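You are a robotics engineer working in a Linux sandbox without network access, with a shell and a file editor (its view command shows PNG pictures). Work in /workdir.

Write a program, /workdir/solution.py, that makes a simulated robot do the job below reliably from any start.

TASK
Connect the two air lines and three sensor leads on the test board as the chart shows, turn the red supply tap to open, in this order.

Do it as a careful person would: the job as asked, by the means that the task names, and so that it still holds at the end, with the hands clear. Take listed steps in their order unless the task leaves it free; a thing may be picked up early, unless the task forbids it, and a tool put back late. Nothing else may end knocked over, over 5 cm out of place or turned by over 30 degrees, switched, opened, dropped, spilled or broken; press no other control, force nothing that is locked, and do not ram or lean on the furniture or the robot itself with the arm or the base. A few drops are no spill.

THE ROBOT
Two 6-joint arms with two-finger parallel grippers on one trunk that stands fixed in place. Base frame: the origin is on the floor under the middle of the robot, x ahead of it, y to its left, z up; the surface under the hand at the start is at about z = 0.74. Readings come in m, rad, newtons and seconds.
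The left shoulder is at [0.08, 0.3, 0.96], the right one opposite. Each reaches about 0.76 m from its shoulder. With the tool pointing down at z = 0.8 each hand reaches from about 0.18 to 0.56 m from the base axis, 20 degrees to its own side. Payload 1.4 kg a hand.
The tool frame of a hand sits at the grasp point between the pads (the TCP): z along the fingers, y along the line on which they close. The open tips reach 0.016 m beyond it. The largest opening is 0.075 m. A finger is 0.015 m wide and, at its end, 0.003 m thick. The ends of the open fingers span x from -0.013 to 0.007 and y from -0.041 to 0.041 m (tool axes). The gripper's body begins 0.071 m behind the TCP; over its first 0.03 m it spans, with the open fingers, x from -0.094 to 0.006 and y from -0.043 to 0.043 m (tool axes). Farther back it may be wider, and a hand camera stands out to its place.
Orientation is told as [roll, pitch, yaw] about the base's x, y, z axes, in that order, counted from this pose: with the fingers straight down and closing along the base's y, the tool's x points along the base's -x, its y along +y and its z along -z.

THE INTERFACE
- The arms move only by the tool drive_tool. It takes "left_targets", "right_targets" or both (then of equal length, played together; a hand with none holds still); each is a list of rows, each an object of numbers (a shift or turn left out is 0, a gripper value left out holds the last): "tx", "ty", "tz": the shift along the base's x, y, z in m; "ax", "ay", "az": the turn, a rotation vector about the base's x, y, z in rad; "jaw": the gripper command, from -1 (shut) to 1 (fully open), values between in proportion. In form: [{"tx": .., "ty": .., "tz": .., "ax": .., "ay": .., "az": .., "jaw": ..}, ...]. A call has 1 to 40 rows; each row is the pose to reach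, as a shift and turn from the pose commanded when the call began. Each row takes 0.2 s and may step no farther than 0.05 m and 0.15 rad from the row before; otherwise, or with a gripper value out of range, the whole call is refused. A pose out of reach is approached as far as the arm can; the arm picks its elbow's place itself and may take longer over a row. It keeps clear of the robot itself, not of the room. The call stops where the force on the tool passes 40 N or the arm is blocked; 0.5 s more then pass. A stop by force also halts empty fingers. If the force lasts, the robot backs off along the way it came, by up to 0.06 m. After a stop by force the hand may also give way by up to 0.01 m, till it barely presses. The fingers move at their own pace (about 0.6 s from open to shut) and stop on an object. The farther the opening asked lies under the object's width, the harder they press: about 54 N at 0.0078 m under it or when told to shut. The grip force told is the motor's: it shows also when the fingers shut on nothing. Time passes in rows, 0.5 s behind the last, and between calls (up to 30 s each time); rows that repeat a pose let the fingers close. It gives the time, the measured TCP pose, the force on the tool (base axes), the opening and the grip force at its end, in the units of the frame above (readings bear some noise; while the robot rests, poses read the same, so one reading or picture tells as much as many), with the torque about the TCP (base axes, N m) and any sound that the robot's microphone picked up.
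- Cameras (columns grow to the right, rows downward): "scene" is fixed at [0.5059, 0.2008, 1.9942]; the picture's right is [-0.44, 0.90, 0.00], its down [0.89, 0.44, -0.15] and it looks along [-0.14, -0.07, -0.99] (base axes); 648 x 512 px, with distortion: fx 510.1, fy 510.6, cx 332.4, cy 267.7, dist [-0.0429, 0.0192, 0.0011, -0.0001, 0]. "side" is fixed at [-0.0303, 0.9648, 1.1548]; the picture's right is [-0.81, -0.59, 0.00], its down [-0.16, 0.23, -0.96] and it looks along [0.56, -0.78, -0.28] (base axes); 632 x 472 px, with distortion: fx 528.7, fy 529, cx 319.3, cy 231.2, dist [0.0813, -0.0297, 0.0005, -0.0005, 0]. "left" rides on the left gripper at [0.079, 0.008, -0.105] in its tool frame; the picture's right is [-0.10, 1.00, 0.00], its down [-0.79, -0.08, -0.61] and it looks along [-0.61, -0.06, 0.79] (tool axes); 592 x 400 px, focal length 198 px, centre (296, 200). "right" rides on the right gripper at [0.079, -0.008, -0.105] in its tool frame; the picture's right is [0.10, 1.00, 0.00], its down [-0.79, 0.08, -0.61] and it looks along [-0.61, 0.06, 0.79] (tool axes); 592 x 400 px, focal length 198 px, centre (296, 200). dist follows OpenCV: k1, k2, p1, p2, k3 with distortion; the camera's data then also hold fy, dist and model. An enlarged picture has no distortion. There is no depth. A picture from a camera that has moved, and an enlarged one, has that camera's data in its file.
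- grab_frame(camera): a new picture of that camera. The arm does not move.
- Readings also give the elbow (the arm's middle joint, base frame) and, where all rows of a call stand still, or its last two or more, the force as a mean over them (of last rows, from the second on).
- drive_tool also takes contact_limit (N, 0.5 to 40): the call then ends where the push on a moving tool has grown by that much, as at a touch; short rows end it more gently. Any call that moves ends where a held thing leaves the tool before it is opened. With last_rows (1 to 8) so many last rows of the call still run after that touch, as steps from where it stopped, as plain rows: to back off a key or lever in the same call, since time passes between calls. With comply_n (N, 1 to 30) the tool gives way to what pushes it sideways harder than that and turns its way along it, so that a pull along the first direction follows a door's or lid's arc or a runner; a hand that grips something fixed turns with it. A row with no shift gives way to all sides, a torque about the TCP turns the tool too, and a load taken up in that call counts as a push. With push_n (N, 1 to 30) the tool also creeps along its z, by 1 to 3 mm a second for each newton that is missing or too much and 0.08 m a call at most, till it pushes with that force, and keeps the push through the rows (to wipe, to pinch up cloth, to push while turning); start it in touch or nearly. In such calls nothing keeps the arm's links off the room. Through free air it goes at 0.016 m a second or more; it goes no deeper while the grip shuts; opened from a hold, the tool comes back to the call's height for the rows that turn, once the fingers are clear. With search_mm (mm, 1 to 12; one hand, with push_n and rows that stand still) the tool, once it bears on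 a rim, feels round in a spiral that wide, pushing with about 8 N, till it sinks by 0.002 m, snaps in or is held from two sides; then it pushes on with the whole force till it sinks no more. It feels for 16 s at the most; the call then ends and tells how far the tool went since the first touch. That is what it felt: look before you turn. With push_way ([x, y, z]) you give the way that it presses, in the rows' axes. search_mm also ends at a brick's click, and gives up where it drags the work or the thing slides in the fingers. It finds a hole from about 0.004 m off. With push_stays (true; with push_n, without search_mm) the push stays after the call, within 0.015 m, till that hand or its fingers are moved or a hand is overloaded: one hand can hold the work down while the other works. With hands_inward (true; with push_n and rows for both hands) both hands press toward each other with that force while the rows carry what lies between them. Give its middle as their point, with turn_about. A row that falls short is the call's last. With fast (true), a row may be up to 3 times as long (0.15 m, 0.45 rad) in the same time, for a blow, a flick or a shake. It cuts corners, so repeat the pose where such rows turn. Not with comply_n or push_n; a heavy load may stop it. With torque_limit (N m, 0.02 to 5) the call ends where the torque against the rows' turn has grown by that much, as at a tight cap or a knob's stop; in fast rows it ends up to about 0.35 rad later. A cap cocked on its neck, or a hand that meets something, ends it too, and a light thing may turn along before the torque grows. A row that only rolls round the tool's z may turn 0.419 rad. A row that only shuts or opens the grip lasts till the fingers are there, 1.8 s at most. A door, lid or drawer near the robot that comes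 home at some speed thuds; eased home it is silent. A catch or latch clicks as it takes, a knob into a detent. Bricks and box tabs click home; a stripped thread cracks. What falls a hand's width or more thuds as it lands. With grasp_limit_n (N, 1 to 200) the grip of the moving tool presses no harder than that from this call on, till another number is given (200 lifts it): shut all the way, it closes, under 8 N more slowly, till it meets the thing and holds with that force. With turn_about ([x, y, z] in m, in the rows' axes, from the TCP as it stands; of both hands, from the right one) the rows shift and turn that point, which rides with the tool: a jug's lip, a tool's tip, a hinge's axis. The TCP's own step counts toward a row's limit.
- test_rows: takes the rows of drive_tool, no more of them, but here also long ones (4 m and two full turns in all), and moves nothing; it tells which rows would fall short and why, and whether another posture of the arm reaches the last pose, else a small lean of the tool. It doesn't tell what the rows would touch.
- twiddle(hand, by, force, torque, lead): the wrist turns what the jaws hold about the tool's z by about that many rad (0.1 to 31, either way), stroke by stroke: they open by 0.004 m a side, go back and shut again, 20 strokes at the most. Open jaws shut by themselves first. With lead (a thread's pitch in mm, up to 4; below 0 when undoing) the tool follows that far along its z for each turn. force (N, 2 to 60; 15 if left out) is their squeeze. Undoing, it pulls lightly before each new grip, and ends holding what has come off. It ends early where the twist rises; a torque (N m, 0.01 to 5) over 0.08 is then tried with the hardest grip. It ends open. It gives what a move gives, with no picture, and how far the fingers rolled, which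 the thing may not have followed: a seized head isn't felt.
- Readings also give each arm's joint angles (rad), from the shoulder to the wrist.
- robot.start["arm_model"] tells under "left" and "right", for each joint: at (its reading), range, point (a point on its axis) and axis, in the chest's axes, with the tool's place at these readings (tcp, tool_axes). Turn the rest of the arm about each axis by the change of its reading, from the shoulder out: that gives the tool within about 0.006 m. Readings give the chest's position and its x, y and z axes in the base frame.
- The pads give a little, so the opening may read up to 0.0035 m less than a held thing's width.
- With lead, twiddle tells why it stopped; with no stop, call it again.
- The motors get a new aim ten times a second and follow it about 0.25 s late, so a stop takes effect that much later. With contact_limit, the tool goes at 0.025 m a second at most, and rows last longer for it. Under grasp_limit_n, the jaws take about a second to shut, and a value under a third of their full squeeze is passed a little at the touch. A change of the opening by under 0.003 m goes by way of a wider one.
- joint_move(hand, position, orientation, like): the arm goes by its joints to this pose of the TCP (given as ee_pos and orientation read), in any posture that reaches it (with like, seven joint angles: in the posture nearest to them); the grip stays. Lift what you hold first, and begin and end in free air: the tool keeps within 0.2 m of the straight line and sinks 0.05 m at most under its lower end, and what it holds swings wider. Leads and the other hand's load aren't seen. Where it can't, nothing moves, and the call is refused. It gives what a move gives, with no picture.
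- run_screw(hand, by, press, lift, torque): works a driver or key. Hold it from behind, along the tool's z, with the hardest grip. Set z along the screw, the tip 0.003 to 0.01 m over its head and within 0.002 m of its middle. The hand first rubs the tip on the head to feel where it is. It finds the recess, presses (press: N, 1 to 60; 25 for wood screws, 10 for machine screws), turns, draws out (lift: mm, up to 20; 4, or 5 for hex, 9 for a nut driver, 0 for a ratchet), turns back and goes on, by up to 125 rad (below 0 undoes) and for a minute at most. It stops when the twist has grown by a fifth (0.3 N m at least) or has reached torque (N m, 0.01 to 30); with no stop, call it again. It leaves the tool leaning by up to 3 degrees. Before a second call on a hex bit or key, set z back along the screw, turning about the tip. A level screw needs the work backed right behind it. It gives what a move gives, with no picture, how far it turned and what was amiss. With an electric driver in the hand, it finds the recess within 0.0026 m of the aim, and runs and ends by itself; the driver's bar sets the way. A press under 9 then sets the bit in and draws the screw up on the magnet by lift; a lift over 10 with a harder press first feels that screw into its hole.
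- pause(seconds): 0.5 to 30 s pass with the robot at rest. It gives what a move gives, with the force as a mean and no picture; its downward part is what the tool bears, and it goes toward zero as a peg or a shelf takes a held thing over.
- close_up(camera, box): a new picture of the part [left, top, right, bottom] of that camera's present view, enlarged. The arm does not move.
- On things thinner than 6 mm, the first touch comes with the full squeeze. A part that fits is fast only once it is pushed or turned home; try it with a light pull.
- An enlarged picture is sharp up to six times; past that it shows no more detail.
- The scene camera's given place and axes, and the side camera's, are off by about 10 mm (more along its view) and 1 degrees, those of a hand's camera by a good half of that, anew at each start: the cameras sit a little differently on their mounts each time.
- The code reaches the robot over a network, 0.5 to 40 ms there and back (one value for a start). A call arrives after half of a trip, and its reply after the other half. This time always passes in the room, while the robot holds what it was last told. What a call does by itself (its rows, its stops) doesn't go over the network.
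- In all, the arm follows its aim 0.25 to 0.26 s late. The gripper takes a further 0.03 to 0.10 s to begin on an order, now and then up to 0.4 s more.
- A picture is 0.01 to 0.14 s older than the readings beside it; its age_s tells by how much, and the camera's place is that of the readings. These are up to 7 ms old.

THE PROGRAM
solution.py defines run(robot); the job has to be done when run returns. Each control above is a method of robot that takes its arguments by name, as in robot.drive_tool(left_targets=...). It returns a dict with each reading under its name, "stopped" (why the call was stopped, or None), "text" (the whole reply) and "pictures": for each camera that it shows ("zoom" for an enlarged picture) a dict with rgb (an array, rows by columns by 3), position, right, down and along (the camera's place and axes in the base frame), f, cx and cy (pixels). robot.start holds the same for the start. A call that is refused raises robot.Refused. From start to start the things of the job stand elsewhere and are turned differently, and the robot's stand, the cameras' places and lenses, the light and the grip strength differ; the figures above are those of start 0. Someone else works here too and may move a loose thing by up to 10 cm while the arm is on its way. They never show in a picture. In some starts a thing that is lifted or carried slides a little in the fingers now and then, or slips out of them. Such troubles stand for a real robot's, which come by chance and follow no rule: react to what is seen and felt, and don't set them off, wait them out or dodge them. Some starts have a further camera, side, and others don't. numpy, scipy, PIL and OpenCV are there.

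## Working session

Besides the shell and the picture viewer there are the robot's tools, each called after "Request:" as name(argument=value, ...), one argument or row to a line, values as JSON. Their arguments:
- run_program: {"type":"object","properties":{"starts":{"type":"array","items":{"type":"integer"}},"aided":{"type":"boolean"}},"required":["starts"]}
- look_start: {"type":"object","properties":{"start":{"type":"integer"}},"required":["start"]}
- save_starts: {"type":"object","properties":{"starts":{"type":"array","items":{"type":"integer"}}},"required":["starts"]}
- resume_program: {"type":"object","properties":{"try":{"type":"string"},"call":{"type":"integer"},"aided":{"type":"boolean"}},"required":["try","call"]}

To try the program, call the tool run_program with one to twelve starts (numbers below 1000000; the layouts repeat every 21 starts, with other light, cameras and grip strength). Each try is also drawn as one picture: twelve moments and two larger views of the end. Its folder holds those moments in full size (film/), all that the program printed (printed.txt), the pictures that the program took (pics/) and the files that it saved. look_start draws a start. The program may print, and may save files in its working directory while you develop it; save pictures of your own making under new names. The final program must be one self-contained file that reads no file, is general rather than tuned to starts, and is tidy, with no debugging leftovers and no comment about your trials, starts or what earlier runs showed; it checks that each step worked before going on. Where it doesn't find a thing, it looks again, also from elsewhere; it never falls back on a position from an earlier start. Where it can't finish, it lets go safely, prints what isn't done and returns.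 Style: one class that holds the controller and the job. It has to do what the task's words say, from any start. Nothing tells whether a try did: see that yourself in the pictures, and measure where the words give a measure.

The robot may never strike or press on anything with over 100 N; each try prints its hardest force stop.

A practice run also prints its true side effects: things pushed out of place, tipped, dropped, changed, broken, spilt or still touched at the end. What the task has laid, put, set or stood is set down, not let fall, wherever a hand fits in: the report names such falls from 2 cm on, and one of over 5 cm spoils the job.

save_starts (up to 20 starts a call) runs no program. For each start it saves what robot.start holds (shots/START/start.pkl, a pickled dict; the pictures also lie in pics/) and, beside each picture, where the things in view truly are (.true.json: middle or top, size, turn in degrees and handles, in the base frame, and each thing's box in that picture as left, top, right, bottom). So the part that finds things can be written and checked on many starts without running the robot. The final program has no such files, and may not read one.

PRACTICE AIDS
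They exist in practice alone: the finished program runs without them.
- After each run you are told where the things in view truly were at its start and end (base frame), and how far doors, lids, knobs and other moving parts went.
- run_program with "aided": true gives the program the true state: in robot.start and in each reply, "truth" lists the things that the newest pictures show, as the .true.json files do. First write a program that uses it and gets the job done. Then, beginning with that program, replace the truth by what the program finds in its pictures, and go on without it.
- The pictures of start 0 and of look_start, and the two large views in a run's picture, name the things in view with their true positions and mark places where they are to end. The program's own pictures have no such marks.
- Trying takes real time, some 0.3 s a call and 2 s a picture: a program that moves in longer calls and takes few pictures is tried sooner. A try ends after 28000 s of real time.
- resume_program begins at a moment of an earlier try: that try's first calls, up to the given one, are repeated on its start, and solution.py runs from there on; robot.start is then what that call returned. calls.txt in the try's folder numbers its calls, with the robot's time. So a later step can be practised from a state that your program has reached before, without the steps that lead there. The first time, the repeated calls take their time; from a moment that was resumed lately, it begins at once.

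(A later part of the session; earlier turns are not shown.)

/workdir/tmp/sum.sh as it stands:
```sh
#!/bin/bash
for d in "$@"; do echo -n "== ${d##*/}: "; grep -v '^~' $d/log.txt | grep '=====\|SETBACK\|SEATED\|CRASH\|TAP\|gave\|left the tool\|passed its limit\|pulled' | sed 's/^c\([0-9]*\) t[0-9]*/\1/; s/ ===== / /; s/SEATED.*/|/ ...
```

Request:
run_program(
  starts=[4,6,8,9,10,11,12,13],
  aided=true,
)

```text
start 4: the program ran to its end; ended at 1287 s after 888 calls; force stops 0; side effects: none; picture: runs/028_start4/film.png
truly, at the start (base frame, m): blue air line middle [0.276, 0.385, 0.744]; blue air plug middle [0.399, 0.404, 0.747], turned -93.0 degrees; blue air plug middle [0.396, 0.355, 0.747], turned -93.0 degrees; red air line middle [0.407, 0.531, 0.744]; red air plug middle [0.522, 0.577, 0.747], turned -80.0 degrees; red air plug middle [0.531, 0.527, 0.747], turned -80.0 degrees; yellow sensor lead middle [0.304, -0.284, 0.743]; yellow sensor plug middle [0.408, -0.221, 0.747], turned -70.0 degrees; yellow sensor plug middle [0.425, -0.268, 0.747], turned -70.0 degrees; green sensor lead middle [0.403, -0.313, 0.744]; green sensor plug middle [0.525, -0.307, 0.747], turned -99.0 degrees; green sensor plug middle [0.516, -0.357, 0.747], turned -100.0 degrees; grey sensor lead middle [0.544, -0.376, 0.743]; grey sensor plug middle [0.65, -0.339, 0.747], turned -130.0 degrees; grey sensor plug middle [0.618, -0.377, 0.747], turned -130.0 degrees; red supply tap middle [0.494, 0.215, 0.834], turned to 0.0 degrees (shut 0.0, open 90.0)
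truly, at the end (base frame, m): blue air line middle [0.317, 0.27, 0.762]; blue air plug middle [0.436, 0.299, 0.782], turned -90.0 degrees; blue air plug middle [0.436, 0.241, 0.782], turned -90.0 degrees; red air line middle [0.32, 0.271, 0.767]; red air plug middle [0.436, 0.351, 0.782], turned -90.0 degrees; red air plug middle [0.436, 0.189, 0.782], turned -90.0 degrees; yellow sensor lead middle [0.346, 0.016, 0.772]; yellow sensor plug middle [0.433, -0.096, 0.782], turned -91.0 degrees; yellow sensor plug middle [0.433, 0.125, 0.782], turned -89.0 degrees; green sensor lead middle [0.335, 0.041, 0.769]; green sensor plug middle [0.433, 0.075, 0.782], turned -91.0 degrees; green sensor plug middle [0.433, -0.04, 0.782], turned -91.0 degrees; grey sensor lead middle [0.475, -0.271, 0.744]; grey sensor plug middle [0.356, -0.282, 0.748], turned -38.0 degrees; grey sensor plug middle [0.43, -0.193, 0.748], turned -118.0 degrees; red supply tap middle [0.494, 0.215, 0.834], turned to 0.0 degrees (shut 0.0, open 90.0)
truly, parts that move: red supply tap turns from 0 (shut) to 90 (open) degrees: 0 at the start, 0 to 0 on the way, 0 at the end

start 6: the program ran to its end; ended at 1704 s after 1285 calls; force stops 0; side effects: none; picture: runs/028_start6/film.png
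truly, at the start (base frame, m): blue air line middle [0.512, 0.325, 0.784]; blue air plug middle [0.605, 0.38, 0.748], turned -72.0 degrees; blue air plug middle [0.618, 0.331, 0.747], turned -70.0 degrees; red air line middle [0.425, 0.466, 0.744]; red air plug middle [0.544, 0.501, 0.747], turned -85.0 degrees; red air plug middle [0.548, 0.451, 0.747], turned -85.0 degrees; yellow sensor lead middle [0.487, -0.28, 0.743]; yellow sensor plug middle [0.597, -0.317, 0.747], turned -107.0 degrees; green sensor lead middle [0.374, -0.395, 0.743]; green sensor plug middle [0.491, -0.361, 0.747], turned -85.0 degrees; green sensor plug middle [0.495, -0.411, 0.747], turned -85.0 degrees; grey sensor lead middle [0.274, -0.567, 0.743]; grey sensor plug middle [0.38, -0.507, 0.747], turned -73.0 degrees; grey sensor plug middle [0.394, -0.555, 0.747], turned -73.0 degrees; red supply tap middle [0.494, 0.165, 0.834], turned to 0.0 degrees (shut 0.0, open 90.0)
truly, at the end (base frame, m): blue air line middle [0.321, 0.221, 0.798]; blue air plug middle [0.436, 0.249, 0.782], turned -90.0 degrees; blue air plug middle [0.436, 0.191, 0.782], turned -90.0 degrees; red air line middle [0.321, 0.22, 0.762]; red air plug middle [0.436, 0.301, 0.782], turned -90.0 degrees; red air plug middle [0.436, 0.139, 0.782], turned -91.0 degrees; yellow sensor lead middle [0.33, -0.041, 0.762]; yellow sensor plug middle [0.433, 0.076, 0.782], turned -90.0 degrees; yellow sensor plug middle [0.433, -0.146, 0.782], turned -91.0 degrees; green sensor lead middle [0.318, -0.032, 0.762]; green sensor plug middle [0.433, 0.025, 0.782], turned -90.0 degrees; green sensor plug middle [0.433, -0.09, 0.782], turned -91.0 degrees; grey sensor lead middle [0.322, -0.114, 0.764]; grey sensor plug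 middle [0.433, -0.026, 0.781], turned -90.0 degrees; grey sensor plug middle [0.433, -0.202, 0.782], turned -90.0 degrees; red supply tap middle [0.494, 0.165, 0.834], turned to 90.0 degrees (shut 0.0, open 90.0)
truly, parts that move: red supply tap turns from 0 (shut) to 90 (open) degrees: 0 at the start, 0 to 90 on the way, 90 at the end

start 8: the program ran to its end; ended at 1027 s after 766 calls; force stops 0; side effects: none; picture: runs/028_start8/film.png
truly, at the start (base frame, m): blue air line middle [0.54, 0.387, 0.745]; blue air plug middle [0.648, 0.378, 0.747], turned -88.0 degrees; blue air plug middle [0.65, 0.328, 0.747], turned -88.0 degrees; red air line middle [0.553, 0.469, 0.744]; red air plug middle [0.664, 0.522, 0.747], turned -76.0 degrees; red air plug middle [0.676, 0.473, 0.747], turned -76.0 degrees; yellow sensor lead middle [0.325, -0.303, 0.743]; yellow sensor plug middle [0.431, -0.244, 0.747], turned -73.0 degrees; yellow sensor plug middle [0.446, -0.292, 0.747], turned -73.0 degrees; green sensor lead middle [0.359, -0.418, 0.743]; green sensor plug middle [0.471, -0.372, 0.747], turned -79.0 degrees; green sensor plug middle [0.48, -0.421, 0.747], turned -79.0 degrees; grey sensor lead middle [0.527, -0.598, 0.743]; grey sensor plug middle [0.605, -0.505, 0.747], turned -52.0 degrees; grey sensor plug middle [0.636, -0.545, 0.747], turned -52.0 degrees; red supply tap middle [0.544, 0.165, 0.834], turned to 0.0 degrees (shut 0.0, open 90.0)
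truly, at the end (base frame, m): blue air line middle [0.38, 0.256, 0.763]; blue air plug middle [0.486, 0.249, 0.782], turned -90.0 degrees; blue air plug middle [0.486, 0.191, 0.782], turned -90.0 degrees; red air line middle [0.371, 0.221, 0.764]; red air plug middle [0.486, 0.301, 0.782], turned -90.0 degrees; red air plug middle [0.486, 0.139, 0.782], turned -90.0 degrees; yellow sensor lead middle [0.414, -0.032, 0.77]; yellow sensor plug middle [0.483, 0.075, 0.782], turned -88.0 degrees; yellow sensor plug middle [0.483, -0.145, 0.781], turned -92.0 degrees; green sensor lead middle [0.368, -0.035, 0.762]; green sensor plug middle [0.483, 0.025, 0.783], turned -89.0 degrees; green sensor plug middle [0.483, -0.09, 0.782], turned -90.0 degrees; grey sensor lead middle [0.392, -0.111, 0.768]; grey sensor plug middle [0.483, -0.202, 0.782], turned -91.0 degrees; grey sensor plug middle [0.483, -0.026, 0.782], turned -90.0 degrees; red supply tap middle [0.544, 0.165, 0.834], turned to 90.0 degrees (shut 0.0, open 90.0)
truly, parts that move: red supply tap turns from 0 (shut) to 90 (open) degrees: 0 at the start, 0 to 90 on the way, 90 at the end

start 9: the program ran to its end; ended at 1079 s after 747 calls; force stops 0; side effects: none; picture: runs/028_start9/film.png
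truly, at the start (base frame, m): blue air line middle [0.512, 0.491, 0.744]; blue air plug middle [0.626, 0.463, 0.747], turned -105.0 degrees; blue air plug middle [0.613, 0.415, 0.747], turned -105.0 degrees; red air line middle [0.419, 0.665, 0.744]; red air plug middle [0.541, 0.683, 0.747], turned -93.0 degrees; red air plug middle [0.538, 0.633, 0.747], turned -93.0 degrees; yellow sensor lead middle [0.283, -0.281, 0.743]; yellow sensor plug middle [0.378, -0.206, 0.747], turned -64.0 degrees; yellow sensor plug middle [0.4, -0.251, 0.747], turned -64.0 degrees; green sensor lead middle [0.493, -0.259, 0.743]; green sensor plug middle [0.61, -0.259, 0.747], turned -103.0 degrees; green sensor plug middle [0.599, -0.308, 0.747], turned -103.0 degrees; grey sensor lead middle [0.314, -0.365, 0.743]; grey sensor plug middle [0.424, -0.314, 0.747], turned -77.0 degrees; grey sensor plug middle [0.435, -0.363, 0.747], turned -77.0 degrees; red supply tap middle [0.494, 0.265, 0.834], turned to 0.0 degrees (shut 0.0, open 90.0)
truly, at the end (base frame, m): blue air line middle [0.319, 0.331, 0.761]; blue air plug middle [0.436, 0.349, 0.782], turned -90.0 degrees; blue air plug middle [0.436, 0.291, 0.782], turned -89.0 degrees; red air line middle [0.32, 0.32, 0.767]; red air plug middle [0.436, 0.401, 0.782], turned -90.0 degrees; red air plug middle [0.436, 0.239, 0.782], turned -90.0 degrees; yellow sensor lead middle [0.329, 0.066, 0.761]; yellow sensor plug middle [0.433, 0.175, 0.782], turned -89.0 degrees; yellow sensor plug middle [0.433, -0.045, 0.781], turned -92.0 degrees; green sensor lead middle [0.321, 0.068, 0.761]; green sensor plug middle [0.433, 0.125, 0.782], turned -90.0 degrees; green sensor plug middle [0.433, 0.01, 0.782], turned -91.0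 degrees; grey sensor lead middle [0.342, -0.01, 0.766]; grey sensor plug middle [0.433, -0.101, 0.782], turned -92.0 degrees; grey sensor plug middle [0.433, 0.074, 0.783], turned -90.0 degrees; red supply tap middle [0.494, 0.265, 0.834], turned to 90.0 degrees (shut 0.0, open 90.0)
truly, parts that move: red supply tap turns from 0 (shut) to 90 (open) degrees: 0 at the start, 0 to 90 on the way, 90 at the end

start 10: the program ran to its end; ended at 897 s after 606 calls; force stops 0; side effects: none; picture: runs/028_start10/film.png
truly, at the start (base frame, m): blue air line middle [0.479, 0.402, 0.746]; blue air plug middle [0.603, 0.414, 0.748], turned -96.0 degrees; blue air plug middle [0.593, 0.352, 0.747], turned -101.0 degrees; red air line middle [0.525, 0.436, 0.744]; red air plug middle [0.617, 0.518, 0.747], turned -60.0 degrees; red air plug middle [0.642, 0.474, 0.747], turned -60.0 degrees; yellow sensor lead middle [0.291, -0.221, 0.743]; yellow sensor plug middle [0.407, -0.258, 0.747], turned -120.0 degrees; yellow sensor plug middle [0.382, -0.301, 0.747], turned -120.0 degrees; green sensor lead middle [0.422, -0.409, 0.743]; green sensor plug middle [0.533, -0.358, 0.747], turned -77.0 degrees; green sensor plug middle [0.543, -0.407, 0.747], turned -77.0 degrees; grey sensor lead middle [0.352, -0.449, 0.745]; grey sensor plug middle [0.467, -0.413, 0.747], turned -83.0 degrees; grey sensor plug middle [0.472, -0.461, 0.747], turned -84.0 degrees; red supply tap middle [0.494, 0.165, 0.834], turned to 0.0 degrees (shut 0.0, open 90.0)
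truly, at the end (base frame, m): blue air line middle [0.317, 0.221, 0.763]; blue air plug middle [0.436, 0.249, 0.782], turned -90.0 degrees; blue air plug middle [0.436, 0.191, 0.782], turned -90.0 degrees; red air line middle [0.319, 0.222, 0.766]; red air plug middle [0.436, 0.301, 0.782], turned -89.0 degrees; red air plug middle [0.433, 0.139, 0.782], turned -91.0 degrees; yellow sensor lead middle [0.36, -0.034, 0.771]; yellow sensor plug middle [0.433, 0.075, 0.782], turned -87.0 degrees; yellow sensor plug middle [0.433, -0.146, 0.781], turned -91.0 degrees; green sensor lead middle [0.318, -0.033, 0.763]; green sensor plug middle [0.433, 0.025, 0.782], turned -90.0 degrees; green sensor plug middle [0.433, -0.09, 0.782], turned -91.0 degrees; grey sensor lead middle [0.323, -0.112, 0.761]; grey sensor plug middle [0.433, -0.026, 0.781], turned -91.0 degrees; grey sensor plug middle [0.433, -0.202, 0.782], turned -91.0 degrees; red supply tap middle [0.494, 0.165, 0.834], turned to 90.0 degrees (shut 0.0, open 90.0)
truly, parts that move: red supply tap turns from 0 (shut) to 90 (open) degrees: 0 at the start, 0 to 90 on the way, 90 at the end

start 11: the program ran to its end; ended at 899 s after 584 calls; force stops 0; side effects: none; picture: runs/028_start11/film.png
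truly, at the start (base frame, m): blue air line middle [0.452, 0.37, 0.744]; blue air plug middle [0.556, 0.415, 0.747], turned -63.0 degrees; blue air plug middle [0.579, 0.37, 0.747], turned -65.0 degrees; red air line middle [0.419, 0.569, 0.744]; red air plug middle [0.541, 0.585, 0.747], turned -94.0 degrees; red air plug middle [0.537, 0.535, 0.747], turned -94.0 degrees; yellow sensor lead middle [0.492, -0.311, 0.744]; yellow sensor plug middle [0.615, -0.297, 0.747], turned -103.0 degrees; yellow sensor plug middle [0.604, -0.346, 0.747], turned -103.0 degrees; green sensor lead middle [0.407, -0.291, 0.743]; green sensor plug middle [0.527, -0.278, 0.747], turned -96.0 degrees; green sensor plug middle [0.523, -0.328, 0.747], turned -96.0 degrees; grey sensor lead middle [0.524, -0.432, 0.743]; grey sensor plug middle [0.639, -0.47, 0.747], turned -120.0 degrees; grey sensor plug middle [0.614, -0.513, 0.747], turned -120.0 degrees; red supply tap middle [0.494, 0.165, 0.834], turned to 0.0 degrees (shut 0.0, open 90.0)
truly, at the end (base frame, m): blue air line middle [0.323, 0.249, 0.768]; blue air plug middle [0.436, 0.249, 0.782], turned -90.0 degrees; blue air plug middle [0.436, 0.191, 0.782], turned -90.0 degrees; red air line middle [0.321, 0.221, 0.762]; red air plug middle [0.436, 0.301, 0.782], turned -90.0 degrees; red air plug middle [0.436, 0.139, 0.782], turned -91.0 degrees; yellow sensor lead middle [0.358, -0.038, 0.769]; yellow sensor plug middle [0.433, 0.075, 0.782], turned -88.0 degrees; yellow sensor plug middle [0.433, -0.146, 0.782], turned -91.0 degrees; green sensor lead middle [0.318, -0.034, 0.761]; green sensor plug middle [0.433, 0.025, 0.782], turned -90.0 degrees; green sensor plug middle [0.433, -0.09, 0.782], turned -91.0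 degrees; grey sensor lead middle [0.32, -0.116, 0.764]; grey sensor plug middle [0.429, -0.026, 0.781], turned -90.0 degrees; grey sensor plug middle [0.433, -0.202, 0.782], turned -91.0 degrees; red supply tap middle [0.494, 0.165, 0.834], turned to 90.0 degrees (shut 0.0, open 90.0)
truly, parts that move: red supply tap turns from 0 (shut) to 90 (open) degrees: 0 at the start, 0 to 90 on the way, 90 at the end

start 12: the program ran to its end; ended at 890 s after 578 calls; force stops 0; side effects: none; picture: runs/028_start12/film.png
truly, at the start (base frame, m): blue air line middle [0.52, 0.339, 0.748]; blue air plug middle [0.61, 0.286, 0.747], turned -110.0 degrees; blue air plug middle [0.594, 0.239, 0.747], turned -110.0 degrees; red air line middle [0.519, 0.372, 0.744]; red air plug middle [0.632, 0.423, 0.747], turned -77.0 degrees; red air plug middle [0.643, 0.374, 0.747], turned -77.0 degrees; yellow sensor lead middle [0.469, -0.39, 0.743]; yellow sensor plug middle [0.586, -0.366, 0.747], turned -85.0 degrees; yellow sensor plug middle [0.59, -0.416, 0.747], turned -85.0 degrees; green sensor lead middle [0.379, -0.44, 0.743]; green sensor plug middle [0.5, -0.434, 0.747], turned -99.0 degrees; green sensor plug middle [0.492, -0.483, 0.747], turned -99.0 degrees; grey sensor lead middle [0.518, -0.538, 0.743]; grey sensor plug middle [0.637, -0.562, 0.747], turned -116.0 degrees; grey sensor plug middle [0.616, -0.607, 0.747], turned -116.0 degrees; red supply tap middle [0.494, 0.115, 0.834], turned to 0.0 degrees (shut 0.0, open 90.0)
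truly, at the end (base frame, m): blue air line middle [0.332, 0.21, 0.764]; blue air plug middle [0.436, 0.199, 0.782], turned -90.0 degrees; blue air plug middle [0.436, 0.141, 0.782], turned -89.0 degrees; red air line middle [0.321, 0.171, 0.764]; red air plug middle [0.436, 0.251, 0.782], turned -90.0 degrees; red air plug middle [0.436, 0.089, 0.782], turned -90.0 degrees; yellow sensor lead middle [0.329, -0.083, 0.761]; yellow sensor plug middle [0.433, 0.026, 0.782], turned -89.0 degrees; yellow sensor plug middle [0.433, -0.196, 0.782], turned -90.0 degrees; green sensor lead middle [0.318, -0.084, 0.761]; green sensor plug middle [0.433, -0.025, 0.782], turned -90.0 degrees; green sensor plug middle [0.433, -0.14, 0.782], turned -90.0 degrees; grey sensor lead middle [0.32, -0.167, 0.765]; grey sensor plug middle [0.43, -0.076, 0.782], turned -89.0 degrees; grey sensor plug middle [0.433, -0.252, 0.782], turned -91.0 degrees; red supply tap middle [0.494, 0.115, 0.834], turned to 90.0 degrees (shut 0.0, open 90.0)
truly, parts that move: red supply tap turns from 0 (shut) to 90 (open) degrees: 0 at the start, 0 to 90 on the way, 90 at the end

start 13: the program ran to its end; ended at 921 s after 631 calls; force stops 0; side effects: none; picture: runs/028_start13/film.png
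truly, at the start (base frame, m): blue air line middle [0.527, 0.521, 0.744]; blue air plug middle [0.643, 0.566, 0.747], turned -81.0 degrees; blue air plug middle [0.651, 0.516, 0.747], turned -81.0 degrees; red air line middle [0.332, 0.611, 0.744]; red air plug middle [0.452, 0.64, 0.747], turned -88.0 degrees; red air plug middle [0.453, 0.59, 0.747], turned -88.0 degrees; yellow sensor lead middle [0.329, -0.076, 0.743]; yellow sensor plug middle [0.446, -0.109, 0.747], turned -118.0 degrees; yellow sensor plug middle [0.423, -0.153, 0.747], turned -118.0 degrees; green sensor lead middle [0.555, -0.329, 0.743]; green sensor plug middle [0.675, -0.314, 0.747], turned -94.0 degrees; green sensor plug middle [0.671, -0.363, 0.747], turned -94.0 degrees; grey sensor lead middle [0.362, -0.383, 0.743]; grey sensor plug middle [0.483, -0.388, 0.747], turned -105.0 degrees; grey sensor plug middle [0.47, -0.436, 0.747], turned -105.0 degrees; red supply tap middle [0.544, 0.265, 0.834], turned to 0.0 degrees (shut 0.0, open 90.0)
truly, at the end (base frame, m): blue air line middle [0.367, 0.322, 0.764]; blue air plug middle [0.486, 0.349, 0.782], turned -91.0 degrees; blue air plug middle [0.486, 0.291, 0.782], turned -90.0 degrees; red air line middle [0.371, 0.321, 0.762]; red air plug middle [0.486, 0.401, 0.782], turned -90.0 degrees; red air plug middle [0.486, 0.239, 0.782], turned -90.0 degrees; yellow sensor lead middle [0.379, 0.069, 0.76]; yellow sensor plug middle [0.483, 0.176, 0.782], turned -90.0 degrees; yellow sensor plug middle [0.483, -0.045, 0.781], turned -91.0 degrees; green sensor lead middle [0.368, 0.068, 0.762]; green sensor plug middle [0.483, 0.126, 0.782], turned -91.0 degrees; green sensor plug middle [0.483, 0.01, 0.782], turned -90.0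 degrees; grey sensor lead middle [0.391, -0.013, 0.763]; grey sensor plug middle [0.483, -0.102, 0.781], turned -90.0 degrees; grey sensor plug middle [0.483, 0.074, 0.782], turned -89.0 degrees; red supply tap middle [0.544, 0.265, 0.834], turned to 90.0 degrees (shut 0.0, open 90.0)
truly, parts that move: red supply tap turns from 0 (shut) to 90 (open) degrees: 0 at the start, 0 to 90 on the way, 90 at the end
```

```bash
cd /workdir; tmp/sum.sh runs/028_start*; python3 tmp/land.py runs/028_start*
```

```text
== 028_start10: 36 OPEN [579 413] -5 [0.06 0.00] inward H;72 A [293 102 750] -61 inward;102 SHUT [597 510] 29 inward H;153 B [294 128 750] -54 inward;250 gave 2.31;265 |;301 JAW [356 -301] -29 inward H;373 X1 [340 -19] 34 inward;408 END [441 -472] 5 inward H;444 X3 [298 24] 63 [0.00 0.44] inward;477 CAP [514 -420] 13 inward H;511 X2 [316 38] 41 [0.00 0.58] inward;580 |;606 TAP True; presses: 1 1 2 5 3 1 1 1 1 1
== 028_start11: 35 SHUT [515 589] -4 inward H;99 B [291 139] -65 inward;129 OPEN [530 408] 27 [0.24 0.00] inward H;171 A [281 136] -51 inward;206 |;243 JAW [600 -353] -12 inward H;278 X1 [355 -51] 31 inward;320 CAP [520 -335] -6 inward H;384 X2 [333 25] 41 [0.00 0.40] inward;437 END [609 -516] -31 inward H;486 X3 [339 27] 53 [0.45 0.79] inward;495 SETBACK the fingers do not get round the grey plug;507 X3 [347 25] 64 [0.00 0.67] inward;536 gave 3.2;558 |;584 TAP True; presses: 3 1 1 1 1 1 3 1 1 0 1
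== 028_start12: 35 OPEN [593 293] -19 [0.08 0.00] inward H;71 A [304 104] -47 inward;98 SHUT [614 419] 12 inward H;143 B [282 92] -68 inward;178 |;212 JAW [588 -418] 5 inward H;249 X1 [357 -65] 41 inward;277 CAP [489 -481] -8 [0.00 0.16] inward H;318 X2 [334 30] 53 inward;343 END [614 -603] -25 inward H;397 X3 [320 -15] 67 [0.00 0.66] inward;431 gave 17.5;444 gave 19.2;472 gave 16.7;502 gave 19.4;517 gave 19.1;530 gave 2.84;552 |;578 TAP True; presses: 1 1 1 1 1 1 1 1 1 6
== 028_start13: 34 SHUT [440 643] 2 inward H;131 B [382 239] -57 inward;163 OPEN [632 567] 9 [0.17 0.00] inward H;225 A [370 185] -61 inward;258 |;287 SETBACK the test board does not show clearly;316 JAW [431 -146] -28 inward H;410 X1 [346 94] 59 inward;437 END [487 -387] -14  H;471 X3 [431 -315] -50 ;497 CAP [678 -365] -4 inward H;533 X2 [338 131] 62 inward;605 |;631 TAP True; presses: 3 1 3 1 3 1 1 1 1 3
== 028_start4: 30 OPEN [377 406] -2 [0.03 0.00] inward H;92 A [316 133] -59 inward;122 SHUT [501 576 750] 10 inward H;165 B [314 170] -50 inward;197 |;231 CAP [517 -356] -9 [0.00 0.05] inward H;278 UNPLUG CAP [28.0 0.0 0.0] ((246 -35 515 94) (433 -40 782 -1));286 pulled 42 [5.1 -1.9 3.0] snap 13.6 ((246 -35 514 91) (432 -39 780 -3));287 pulled 55 [56.5 1.1 1.5] snappop 13.5 ((229 -31 470 117) (377 -42 779 1));360 X2 [362 -199] -62 ;405 JAW [415 -234] 40  H;493 X1 [361 -311] -52 ;525 END [622 -373] -40 inward H;586 X3 [361 -7] 15 inward;598 SETBACK the grey plug sits badly in the fingers;625 UNPLUG END [28.0 0.0 0.0] ((241 -196 542 111) (433 -152 782 -1));633 pulled 42 [34.2 1.6 -3.1] snappop 13.4 ((249 -198 521 102) (400 -155 784 -1));794 SETBACK the grey plug did not latch in END;805 END [352 -228] 145 inward hoist regrip;816 SETBACK there is no room for the grey plug;834 SETBACK the grey plug is not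 where it was;843 END [380 -264] -122 inward hoist regrip;848 SETBACK there is no room for the grey plug;857 TUG grey [396 -250] -148 rest 25 clutter 0.000567 [14.0 0.0 57.3] ((354 -280 748 59) (431 -191 748 -32));864 SETBACK there is no room for the grey plug;876 TUG grey [489 -222] 128 rest 35 clutter 0 [0.0 0.0 57.3] ((355 -282 748 56) (431 -191 747 -30));883 SETBACK there is no room for the grey plug;887 |;888 TAP False; presses: 2 1 1 1 1 2 1 3 1 2 0 7 0 0 0 0
== 028_start6: 35 SHUT [536 508] 5 inward H;145 B [333 142] -59 inward;175 OPEN [597 383] 19 [0.04 0.00] inward H;232 UNPLUG OPEN [28.0 0.0 0.0] ((436 249 782 0) (262 210 534 256));240 pulled 42 [35.4 0.5 -3.4] snappop 13.6 ((401 249 784 0) (254 215 507 246));290 UNPLUG OPEN [28.0 0.0 0.0] ((436 249 782 0) (260 214 533 255));298 pulled 42 [36.2 -0.7 -1.2] snappop 13.7 ((400 251 782 1) (253 215 507 245));369 UNPLUG OPEN [28.0 0.0 0.0] ((436 249 782 0) (260 213 534 255));377 pulled 42 [36.7 -0.0 -3.3] snappop 13.3 ((400 250 784 1) (250 216 507 243));447 UNPLUG OPEN [28.0 0.0 0.0] ((436 249 782 -1) (261 214 533 257));455 pulled 42 [35.9 -0.4 -3.0] snappop 13.1 ((400 251 784 1) (251 214 508 245));645 UNPLUG OPEN [28.0 0.0 0.0] ((436 249 782 1) (259 211 533 256));653 pulled 42 [35.6 0.6 -3.4] snappop 13.7 ((401 249 785 0) (252 214 508 246));700 UNPLUG OPEN [28.0 0.0 0.0] ((436 249 782 -1) (259 216 533 254));708 pulled 42 [35.6 0.6 -4.0] snappop 13.7 ((401 250 785 0) (249 217 507 243));849 A [284 115] -70 inward;894 |;927 JAW [579 -317] -16 inward H;964 X1 [348 -39] 26 inward;994 CAP [476 -417] 4 inward H;1041 X2 [343 -9] 26 inward;1068 END [372 -565] 17 inward H;1115 X3 [315 32] 56 [0.02 0.72] inward;1252 |;1257 SETBACK socket A is not to be seen;1285 TAP True; presses: 5 1 1 1 2 2 7 1 5 1 1 1 1 1 1 5
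== 028_start8: 35 A [636 333] 3 [0.01 0.13]  H;44 SETBACK the blue plug is not where it was;58 OPEN [633 384] 3 [0.34 0.01] inward H;128 A [372 151] -44 inward;157 SHUT [650 526 752] 14 inward H;260 B [362 143] -62 inward;292 |;323 JAW [421 -295] 16 inward H;373 X1 [351 5] 50 inward;379 (right hand): the held thing left the tool);380 SETBACK the fingers do not hold the yellow lead;392 X1 [371 20] 55 inward;398 (right hand): the held thing left the tool);399 SETBACK the fingers do not hold the yellow lead;411 X1 [383 26] 54 inward;439 CAP [455 -424] 11 inward H;486 X2 [346 38] 45 [0.00 0.31] inward;611 END [617 -557 750] 38 inward H;619 SETBACK the fingers do not get round the grey plug;627 END [584 -516 751] 37  H;696 X3 [392 -405] -52 ;740 |;766 TAP True; presses: 0 3 1 3 1 1 0 0 1 1 3 0 3 1
== 028_start9: 35 A [596 423] -14 [0.17 0.00]  H;71 OPEN [326 459] 67 ;162 SETBACK the blue plug did not latch in OPEN;200 UNPLUG A [28.0 0.0 0.0] ((377 146 893 3) (436 291 782 1));208 pulled 42 [34.9 -0.0 -2.5] thudpop 13.5 ((344 244 753 -64) (401 291 783 0));246 OPEN [400 333] -39 inward;279 B [518 637] -2  H;312 SHUT [321 413] 53 ;349 |;387 JAW [383 -260] 26 inward H;446 X1 [410 160 750] 36 inward;484 CAP [573 -308] -12 inward H;525 X2 [306 206] 62 inward;565 END [404 -323] 12  H;596 X3 [308 -307] -57 ;721 |;747 TAP True; presses: 1 7 1 1 1 1 1 1 1 1 1 3
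start10  blue  OPEN  own 579,413|-5 mate fwd 19 left -59 ang -11  [388 -73 ]  358,-82,843|174  311,89,748|-59  313,89,748|-61
start10  red  SHUT  own 597,510|29 mate fwd 21 left -53 ang 30  [368 -21 ]  343,-38,845|169  315,116,748|-58  316,116,748|-55
start10  yellow  JAW  own 356,-301|-29 mate fwd 22 left 62 ang -30  [390 68 ]  372,66,831|198  359,-7,748|38  359,-6,748|36
start10  grey  END  own 441,-472|5 mate fwd 31 left 56 ang 7  [413 92 ]  388,101,833|201  311,41,749|68  311,41,749|66
start10  green  CAP  own 514,-420|13 mate fwd 32 left 55 ang 13  [354 124 ]  335,153,830|198  332,51,748|43  333,51,748|42
start11  red  SHUT  own 515,589|-4 mate fwd 25 left -52 ang -4  [387 -19 ]  358,-27,846|169  307,123,748|-60  309,125,748|-65
start11  blue  OPEN  own 530,408|27 mate fwd 26 left -56 ang 25  [388 -70 ]  371,-48,856|161  314,129,748|-42  303,124,748|-53
start11  yellow  JAW  own 600,-353|-12 mate fwd 2 left 57 ang -13  [411 69 ]  357,53,832|198  351,-37,748|35  353,-39,748|32
start11  green  CAP  own 520,-335|-6 mate fwd 0 left 58 ang -3  [374 125 ]  334,152,837|204  326,38,748|43  328,37,748|42
start11  grey  END  own 609,-516|-31 mate fwd 2 left 54 ang -30  [373 113 ]  322,135,835|206  334,33,758|162  334,33,758|163
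start12  blue  OPEN  own 593,293|-19 mate fwd 18 left -50 ang -20  [396 -101 ]  368,-96,867|164  317,100,748|-35  318,93,748|-47
start12  red  SHUT  own 614,419|12 mate fwd 18 left -50 ang 13  [356 -70 ]  321,-84,843|167  289,78,748|-66  291,79,748|-69
start12  yellow  JAW  own 588,-418|5 mate fwd 2 left 51 ang 5  [416 46 ]  371,61,828|194  353,-59,748|47  353,-58,748|41
start12  green  CAP  own 489,-481|-8 mate fwd 4 left 48 ang -9  [375 122 ]  343,111,825|199  328,38,748|56  329,37,748|53
start12  grey  END  own 614,-603|-25 mate fwd 3 left 47 ang -26  [370 69 ]  321,67,840|199  309,-15,755|171  310,-13,753|80
start13  red  SHUT  own 440,643|2 mate fwd 11 left -53 ang 2  [453 82 ]  434,63,847|178  382,218,748|-52
start13  blue  OPEN  own 632,567|9 mate fwd 10 left -53 ang 9  [453 30 ]  402,17,848|179  370,167,748|-58  372,170,748|-62
start13  yellow  JAW  own 431,-146|-28 mate fwd -4 left 39 ang -28  [433 275 ]  304,137,839|213  332,106,748|68
start13  grey  END  own 487,-387|-14 mate fwd -4 left -51 ang -15  [473 -422 ]  405,-452,850|175  421,-325,748|-52  421,-325,748|-51
start13  green  CAP  own 678,-365|-4 mate fwd -7 left 50 ang -4  [451 330 ]  274,157,837|205  324,144,748|65  325,144,748|62
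_start4  blue  OPEN  own 377,406|-2 mate fwd 21 left -50 ang -3  [393 -20 ]  358,-27,844|168  326,118,748|-54  328,120,748|-60
_start4  red  SHUT  own 501,576|10 mate fwd 20 left -53 ang 10  [374 32 ]  340,23,846|170  328,159,748|-56  328,158,748|-52
_start4  green  CAP  own 517,-356|-9 mate fwd 0 left 49 ang -9  [377 120 ]  331,132,826|193  235,-42,485|114  246,-35,515|94
_start4  UNPLUG  CAP    [416 -358 ]  332,-325,844|164  352,-218,748|-64
_start4  yellow  JAW  own 415,-234|40 mate fwd -28 left -124 ang 4  [417 -416 ]  384,-431,840|177  356,-322,748|-53
_start4  grey  END  own 622,-373|-40 mate fwd 0 left 44 ang -40  [376 107 ]  345,95,856|227  344,-7,767|15  344,-7,767|15
_start4  UNPLUG  END    [416 -472 ]  355,-493,863|183  373,-226,750|245
_start6  red  SHUT  own 536,508|5 mate fwd 6 left -57 ang 5  [407 -15 ]  347,-46,847|168  326,121,748|-53
_start6  blue  OPEN  own 597,383|19 mate fwd 4 left -73 ang 17  [408 -66 ]  336,-56,842|116  238,223,502|227  262,210,534|256
_start6  UNPLUG  OPEN    [367 573 ]  313,553,856|160  231,228,496|219  260,214,533|255
_start6  UNPLUG  OPEN    [407 -66 ]  327,-59,856|115  232,227,498|215  260,213,534|255
_start6  UNPLUG  OPEN    [367 574 ]  310,551,854|156  228,230,497|217  259,214,533|256
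_start6  UNPLUG  OPEN    [407 -65 ]  326,-58,853|112  229,230,498|214
_start6  UNPLUG  OPEN    [366 573 ]  314,552,858|159  229,231,497|218  259,216,533|254
_start6  UNPLUG  OPEN    [407 -65 ]  333,-71,856|118  268,95,748|-80
_start6  yellow  JAW  own 579,-317|-16 mate fwd 17 left 55 ang -17  [399 72 ]  381,79,829|205  364,-32,748|28  364,-32,748|27
_start6  green  CAP  own 476,-417|4 mate fwd 18 left 54 ang 5  [421 68 ]  399,89,831|199  359,-6,748|28  359,-3,748|26
_start6  grey  END  own 372,-565|17 mate fwd 25 left 52 ang 17  [362 115 ]  359,123,840|204  325,39,752|72  324,39,752|67
_start8  blue  OPEN  own 633,384|3 mate fwd 13 left -56 ang 2  [452 -47 ]  415,-57,865|177  380,143,748|-30  382,136,748|-45
_start8  red  SHUT  own 650,526|14 mate fwd 12 left -57 ang 14  [446 -15 ]  392,-37,854|174  365,121,748|-57
_start8  yellow  JAW  own 421,-295|16 mate fwd 24 left 45 ang 17  [422 76 ]  404,78,835|201  367,14,748|51  370,12,748|50
_start8  green  CAP  own 455,-424|11 mate fwd 25 left 47 ang 11  [402 92 ]  380,81,840|207  365,44,748|49  366,45,748|45
_start8  grey  END  own 584,-516|37 mate fwd 23 left -54 ang 38  [444 -521 ]  423,-524,838|178  414,-416,748|-53  414,-416,748|-53
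_start9  blue  A  own 596,423|-14 mate fwd 18 left 46 ang -15  [396 572 ]  364,594,852|181  330,474,748|58  332,473,748|67
_start9  UNPLUG  A    [397 -31 ]  384,15,853|155  388,312,748|-35  414,321,748|-37
_start9  red  B  own 518,637|-2 mate fwd 20 left 47 ang -3  [398 559 ]  362,568,855|190  331,425,749|56  331,425,749|53
_start9  yellow  JAW  own 383,-260|26 mate fwd 19 left 50 ang 26  [358 133 ]  307,124,831|204  425,168,748|37  425,168,748|36
_start9  green  CAP  own 573,-308|-12 mate fwd 25 left 55 ang -13  [357 329 ]  266,169,824|213  318,214,748|68  316,216,748|62
_start9  grey  END  own 404,-323|12 mate fwd 21 left -45 ang 13  [398 -424 ]  372,-419,848|170  320,-318,748|-54  323,-316,748|-57
```

```bash
cd /workdir; awk '{c=substr($1,2); sub(/^c/,"",c)} c+0>=153 && c+0<=252' runs/028_start10/log.txt | grep -v 'board\|short' | cut -c1-170
```

```text
c153 t262<63> sight [294 128 750] -54 -1.68 1 clutter [0.00 0.00]
c153 t262 ===== red B [294 128 750] -54 [0.00 0.00] inward drag 
~c155 t264<64> sight [294 123 748] -53.5 1.68 0.899 clutter [0.00 0.00]
c157 t268<65> grip miss [-2.3 -0.5 -0.2] 1.09 0.713 749 [-0.5 1.7 10.2]
~c158 t269 hold 13.5
c158 t269 lane 0 1 0.5
c160 t284 carried ((436 301 782 0) (389 143 794 -2))
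c163 t286<67> held [6.5 -0.7 10.6] 27.6 was [6.1 0.0 10.3] 28.6 0.344 0.857 13.5
c164 t286 tip [-6.7 -1.4 0.2] [-0.13 1.00]
c166 t288 tip [-1.5 0.1 -0.7] [-0.19 0.85]
c168 t289 pressed 12 [4.7 -1.4 3.2] [-12.3 0.3 1.6] ((436 301 782 0) (420 138 788 -2))
c169 t291 TEXT (stopped in row 4 (left hand): the arm was blocked)
c170 t291 pressed 20 [4.7 -1.1 2.8] [-0.50 -0.20 0.10] ((436 301 782 0) (420 139 787 -2))
c171 t294 TEXT (stopped in row 7 (left hand): the arm was blocked)
c172 t294 pressed 27 [4.6 -0.7 3.1] [-1.10 0.30 -0.70] ((436 301 782 0) (420 139 788 -2))
c176 t299<73> held [6.5 -0.6 10.7] 27.3 was [6.5 -0.7 10.6] 27.6 0.351 0.8 13.5
c177 t299 tip [-0.0 5.7 2.6] [0.95 1.34]
c179 t300 tip [2.0 4.5 0.3] [1.43 1.24]
c181 t302 tip [0.1 2.5 0.3] [2.1 1.3]
c183 t303 tip [0.8 -0.4 2.4] [0.38 0.20]
c185 t304 tip [0.28 -0.15 1.37] [0.36 0.31]
c187 t306 pressed 12 [4.8 -2.0 3.6] [-16.0 1.8 -0.2] ((436 301 782 0) (420 137 788 -1))
c188 t308 TEXT (stopped in row 4 (left hand): the arm was blocked)
c189 t308 pressed 20 [4.6 -1.4 3.1] [-0.80 -0.40 0.90] ((436 301 782 0) (420 138 788 -1))
c190 t310 TEXT (stopped in row 7 (left hand): the arm was blocked)
c191 t310 pressed 27 [4.8 -0.7 2.8] [-1.20 -0.90 0.20] ((436 301 782 0) (420 138 788 -1))
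c195 t315<82> held [6.5 -0.6 10.7] 27.3 was [6.5 -0.6 10.7] 27.3 0.354 0.8 13.5
c196 t315 tip [0.6 5.9 0.7] [1.37 1.18]
c198 t316 tip [2.1 3.7 -1.1] [1.28 1.26]
c200 t318 tip [3.6 2.8 -1.8] [1.28 1.16]
c202 t319 pressed 12 [5.1 3.3 -0.8] [-13.9 1.0 1.4] ((436 301 782 0) (420 142 784 0))
c203 t321 TEXT (stopped in row 4 (left hand): the arm was blocked)
c204 t321 pressed 20 [4.7 3.3 -1.1] [-2.0 -0.3 0.2] ((436 301 782 0) (420 142 784 0))
c205 t324 TEXT (stopped in row 7 (left hand): the arm was blocked)
c206 t324 pressed 27 [4.9 3.2 -0.8] [-1.7 -0.8 -0.4] ((436 301 782 0) (420 142 784 0))
c210 t328<89> held [6.5 -0.6 10.6] 27.5 was [6.5 -0.6 10.7] 27.3 0.357 0.8 13.5
c211 t328 tip [-0.4 5.3 2.6] [0.72 0.86]
c213 t330 tip [0.9 6.0 1.3] [1.39 0.82]
c215 t331 tip [0.1 5.7 -0.6] [2.0 0.4]
c217 t333 tip [-1.35 1.36 -0.36] [0.49 -0.51]
c219 t334 tip [-1.2 3.2 0.2] [0.67 -0.84]
c221 t336<95> held [6.5 -0.6 10.7] 27.5 was [6.5 -0.6 10.6] 27.5 0.368 0.688 13.5
c222 t336 tip [-5.6 5.3 -1.0] [0.55 -0.45]
c224 t338 tip [0.2 2.1 0.5] [0.86 -0.66]
c226 t339 tip [1.0 1.9 2.1] [1.5 -0.7]
c228 t340 pressed 12 [4.7 1.9 4.8] [-14.3 -0.3 -0.1] ((436 301 782 0) (420 140 790 1))
c229 t342 TEXT (stopped in row 4 (left hand): the arm was blocked)
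c230 t342 pressed 20 [4.6 2.4 4.4] [-0.80 -0.50 0.10] ((436 301 782 0) (420 141 790 1))
c231 t345 TEXT (stopped in row 7 (left hand): the arm was blocked)
c232 t345 pressed 27 [4.6 2.7 4.7] [0.00 -0.40 -0.10] ((436 301 782 0) (420 141 790 1))
c236 t349<102> held [6.6 -0.6 10.7] 27.2 was [6.5 -0.6 10.7] 27.5 0.364 0.688 13.5
c237 t349 tip [2.5 7.3 -1.0] [1.6 1.6]
c239 t351 tip [0.51 -0.95 -0.92] [0.05 0.40]
c241 t352 tip [1.42 -1.45 -1.23] [-0.03 0.72]
c243 t354 pressed 12 [5.1 -3.0 0.7] [-13.3 3.1 -1.1] ((436 301 782 1) (420 137 785 -1))
c244 t356 TEXT (stopped in row 4 (left hand): the arm was blocked)
c245 t356 pressed 20 [14.8 -0.6 0.6] [-1.9 -1.4 1.5] ((436 301 782 1) (430 139 784 0))
c246 t358 TEXT (stopped in row 7 (left hand): the arm was blocked)
c247 t358 pressed 27 [18.2 -0.5 0.6] [-0.70 0.50 0.70] ((436 301 782 1) (433 139 784 0))
c250 t362 gave 2.31
```

```bash
cd /workdir; cat > tmp/lg.sh <<'EOF'
#!/bin/bash
# lg.sh run c0 c1 [exclude]
awk -v a=$2 -v b=$3 '{c=$1; sub(/^~?c/,"",c)} c+0>=a && c+0<=b' runs/$1/log.txt | grep -v "${4:-board\|short\|corrected\|wide}" | cut -c1-${W:-170}
EOF
chmod +x tmp/lg.sh; tmp/lg.sh 028_start11 507 540;  tmp/lg.sh 028_start12 397 445
```

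```text
c507 t788<219> sight [347 25 744] 64.4 -0.11 0.819 clutter [0.00 0.67]
c507 t788 ===== grey X3 [347 25 744] 64.4 [0.00 0.67] inward drag 
~c509 t790<220> sight [346 24 745] 65.7 0.184 0.789 clutter [0.00 0.68]
~c511 t792<221> sight [346 24 747] 65.5 -2.28 0.865 clutter [0.00 0.62]
c513 t794<222> grip miss [2.3 -1.1 3.0] -2.45 0.605 745 [1.1 -1.4 1.8]
c515 t796<223> grip miss [2.1 -1.9 2.3] -1.98 0.637 745 [0.3 1.5 2.3]
~c516 t797 hold 13.6
c516 t797 lane 16 1 0.5
c519 t816 carried ((387 -28 796 5) (433 -202 782 0))
c522 t818<225> held [10.0 0.3 9.6] 29.7 was [10.8 -0.0 10.3] 28.1 0.419 0.65 13.6
c523 t818 tip [-6.2 2.2 0.3] [0.18 -1.37]
c525 t820 tip [-0.79 0.88 0.45] [-0.20 -1.48]
c527 t821 tip [0.05 0.32 0.18] [0.35 -1.46]
c529 t822 pressed 12 [6.1 0.6 2.5] [-12.6 -3.4 -2.4] ((423 -26 788 4) (433 -202 782 -1))
c531 t824 pressed 20 [11.1 0.2 0.9] [-20.7 -1.9 -3.1] ((428 -26 786 4) (433 -202 782 -1))
c532 t826 TEXT (stopped in row 4 (right hand): the arm was blocked)
c533 t826 pressed 27 [13.3 0.1 0.5] [-1.8 0.5 1.2] ((430 -26 786 4) (433 -202 782 -1))
c536 t830 gave 3.2
c397 t693<168> sight [320 -15 747] 67.5 -1.53 0.873 clutter [0.00 0.66]
c397 t693 ===== grey X3 [320 -15 747] 67.5 [0.00 0.66] inward drag 
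~c399 t695<169> sight [319 -14 747] 68.1 -1.33 0.716 clutter [0.00 0.73]
~c401 t696<170> sight [320 -14 747] 68.2 -0.599 0.851 clutter [0.00 0.75]
~c403 t698<171> sight [319 -15 749] 68.7 -2.24 0.821 clutter [0.00 0.73]
c405 t700<172> grip miss [2.4 0.4 4.7] -1.6 0.709 746 [-0.7 -0.9 4.3]
c407 t702<173> grip miss [1.5 0.2 4.4] -1.22 0.756 746 [-0.4 -1.8 8.2]
c409 t703<174> grip miss [1.5 0.1 4.3] -0.782 0.731 746 [0.5 0.8 8.3]
~c410 t705 hold 13.9
c410 t705 lane 8 1 0
c412 t721 carried ((387 -76 796 5) (433 -252 782 -1))
c415 t723<176> held [13.2 0.7 11.8] 27.5 was [13.4 -0.0 11.8] 28.7 0.716 0.542 13.8
c416 t723 tip [-8.7 0.7 0.5] [0.41 1.14]
c418 t725 tip [-1.8 -0.3 -0.7] [0.34 0.96]
c420 t726 tip [-1.0 -2.1 -1.1] [0.38 0.86]
c422 t727 tip [0.57 -1.00 0.01] [0.22 0.51]
c424 t728 pressed 12 [6.4 -0.6 2.8] [-15.7 -1.9 -0.2] ((422 -77 788 4) (433 -252 782 -1))
c426 t730 pressed 20 [6.4 -0.7 3.0] [-22.3 -2.0 0.3] ((423 -78 788 4) (433 -252 782 -1))
c427 t732 TEXT (stopped in row 4 (right hand): the arm was blocked)
c428 t732 pressed 27 [6.2 -1.0 2.8] [-1.00 0.10 -0.30] ((422 -78 788 5) (433 -252 782 -1))
c431 t736 gave 17.5
c434 t739<184> held [13.4 1.1 11.7] 28.5 was [13.2 0.7 11.8] 27.5 0.704 0.542 13.8
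c435 t739 tip [2.4 -0.3 0.3] [-0.99 0.36]
c437 t740 pressed 12 [6.1 0.6 2.4] [-16.4 -3.3 0.9] ((423 -76 789 3) (433 -252 782 -1))
c439 t742 pressed 20 [6.4 0.6 2.1] [-24.9 -4.1 0.3] ((423 -76 788 3) (433 -252 782 -1))
c440 t744 TEXT (stopped in row 4 (right hand): the arm was blocked)
c441 t744 pressed 27 [6.2 0.2 1.4] [-1.50 -1.10 -0.50] ((422 -76 788 3) (433 -252 782 -1))
c444 t748 gave 19.2
```

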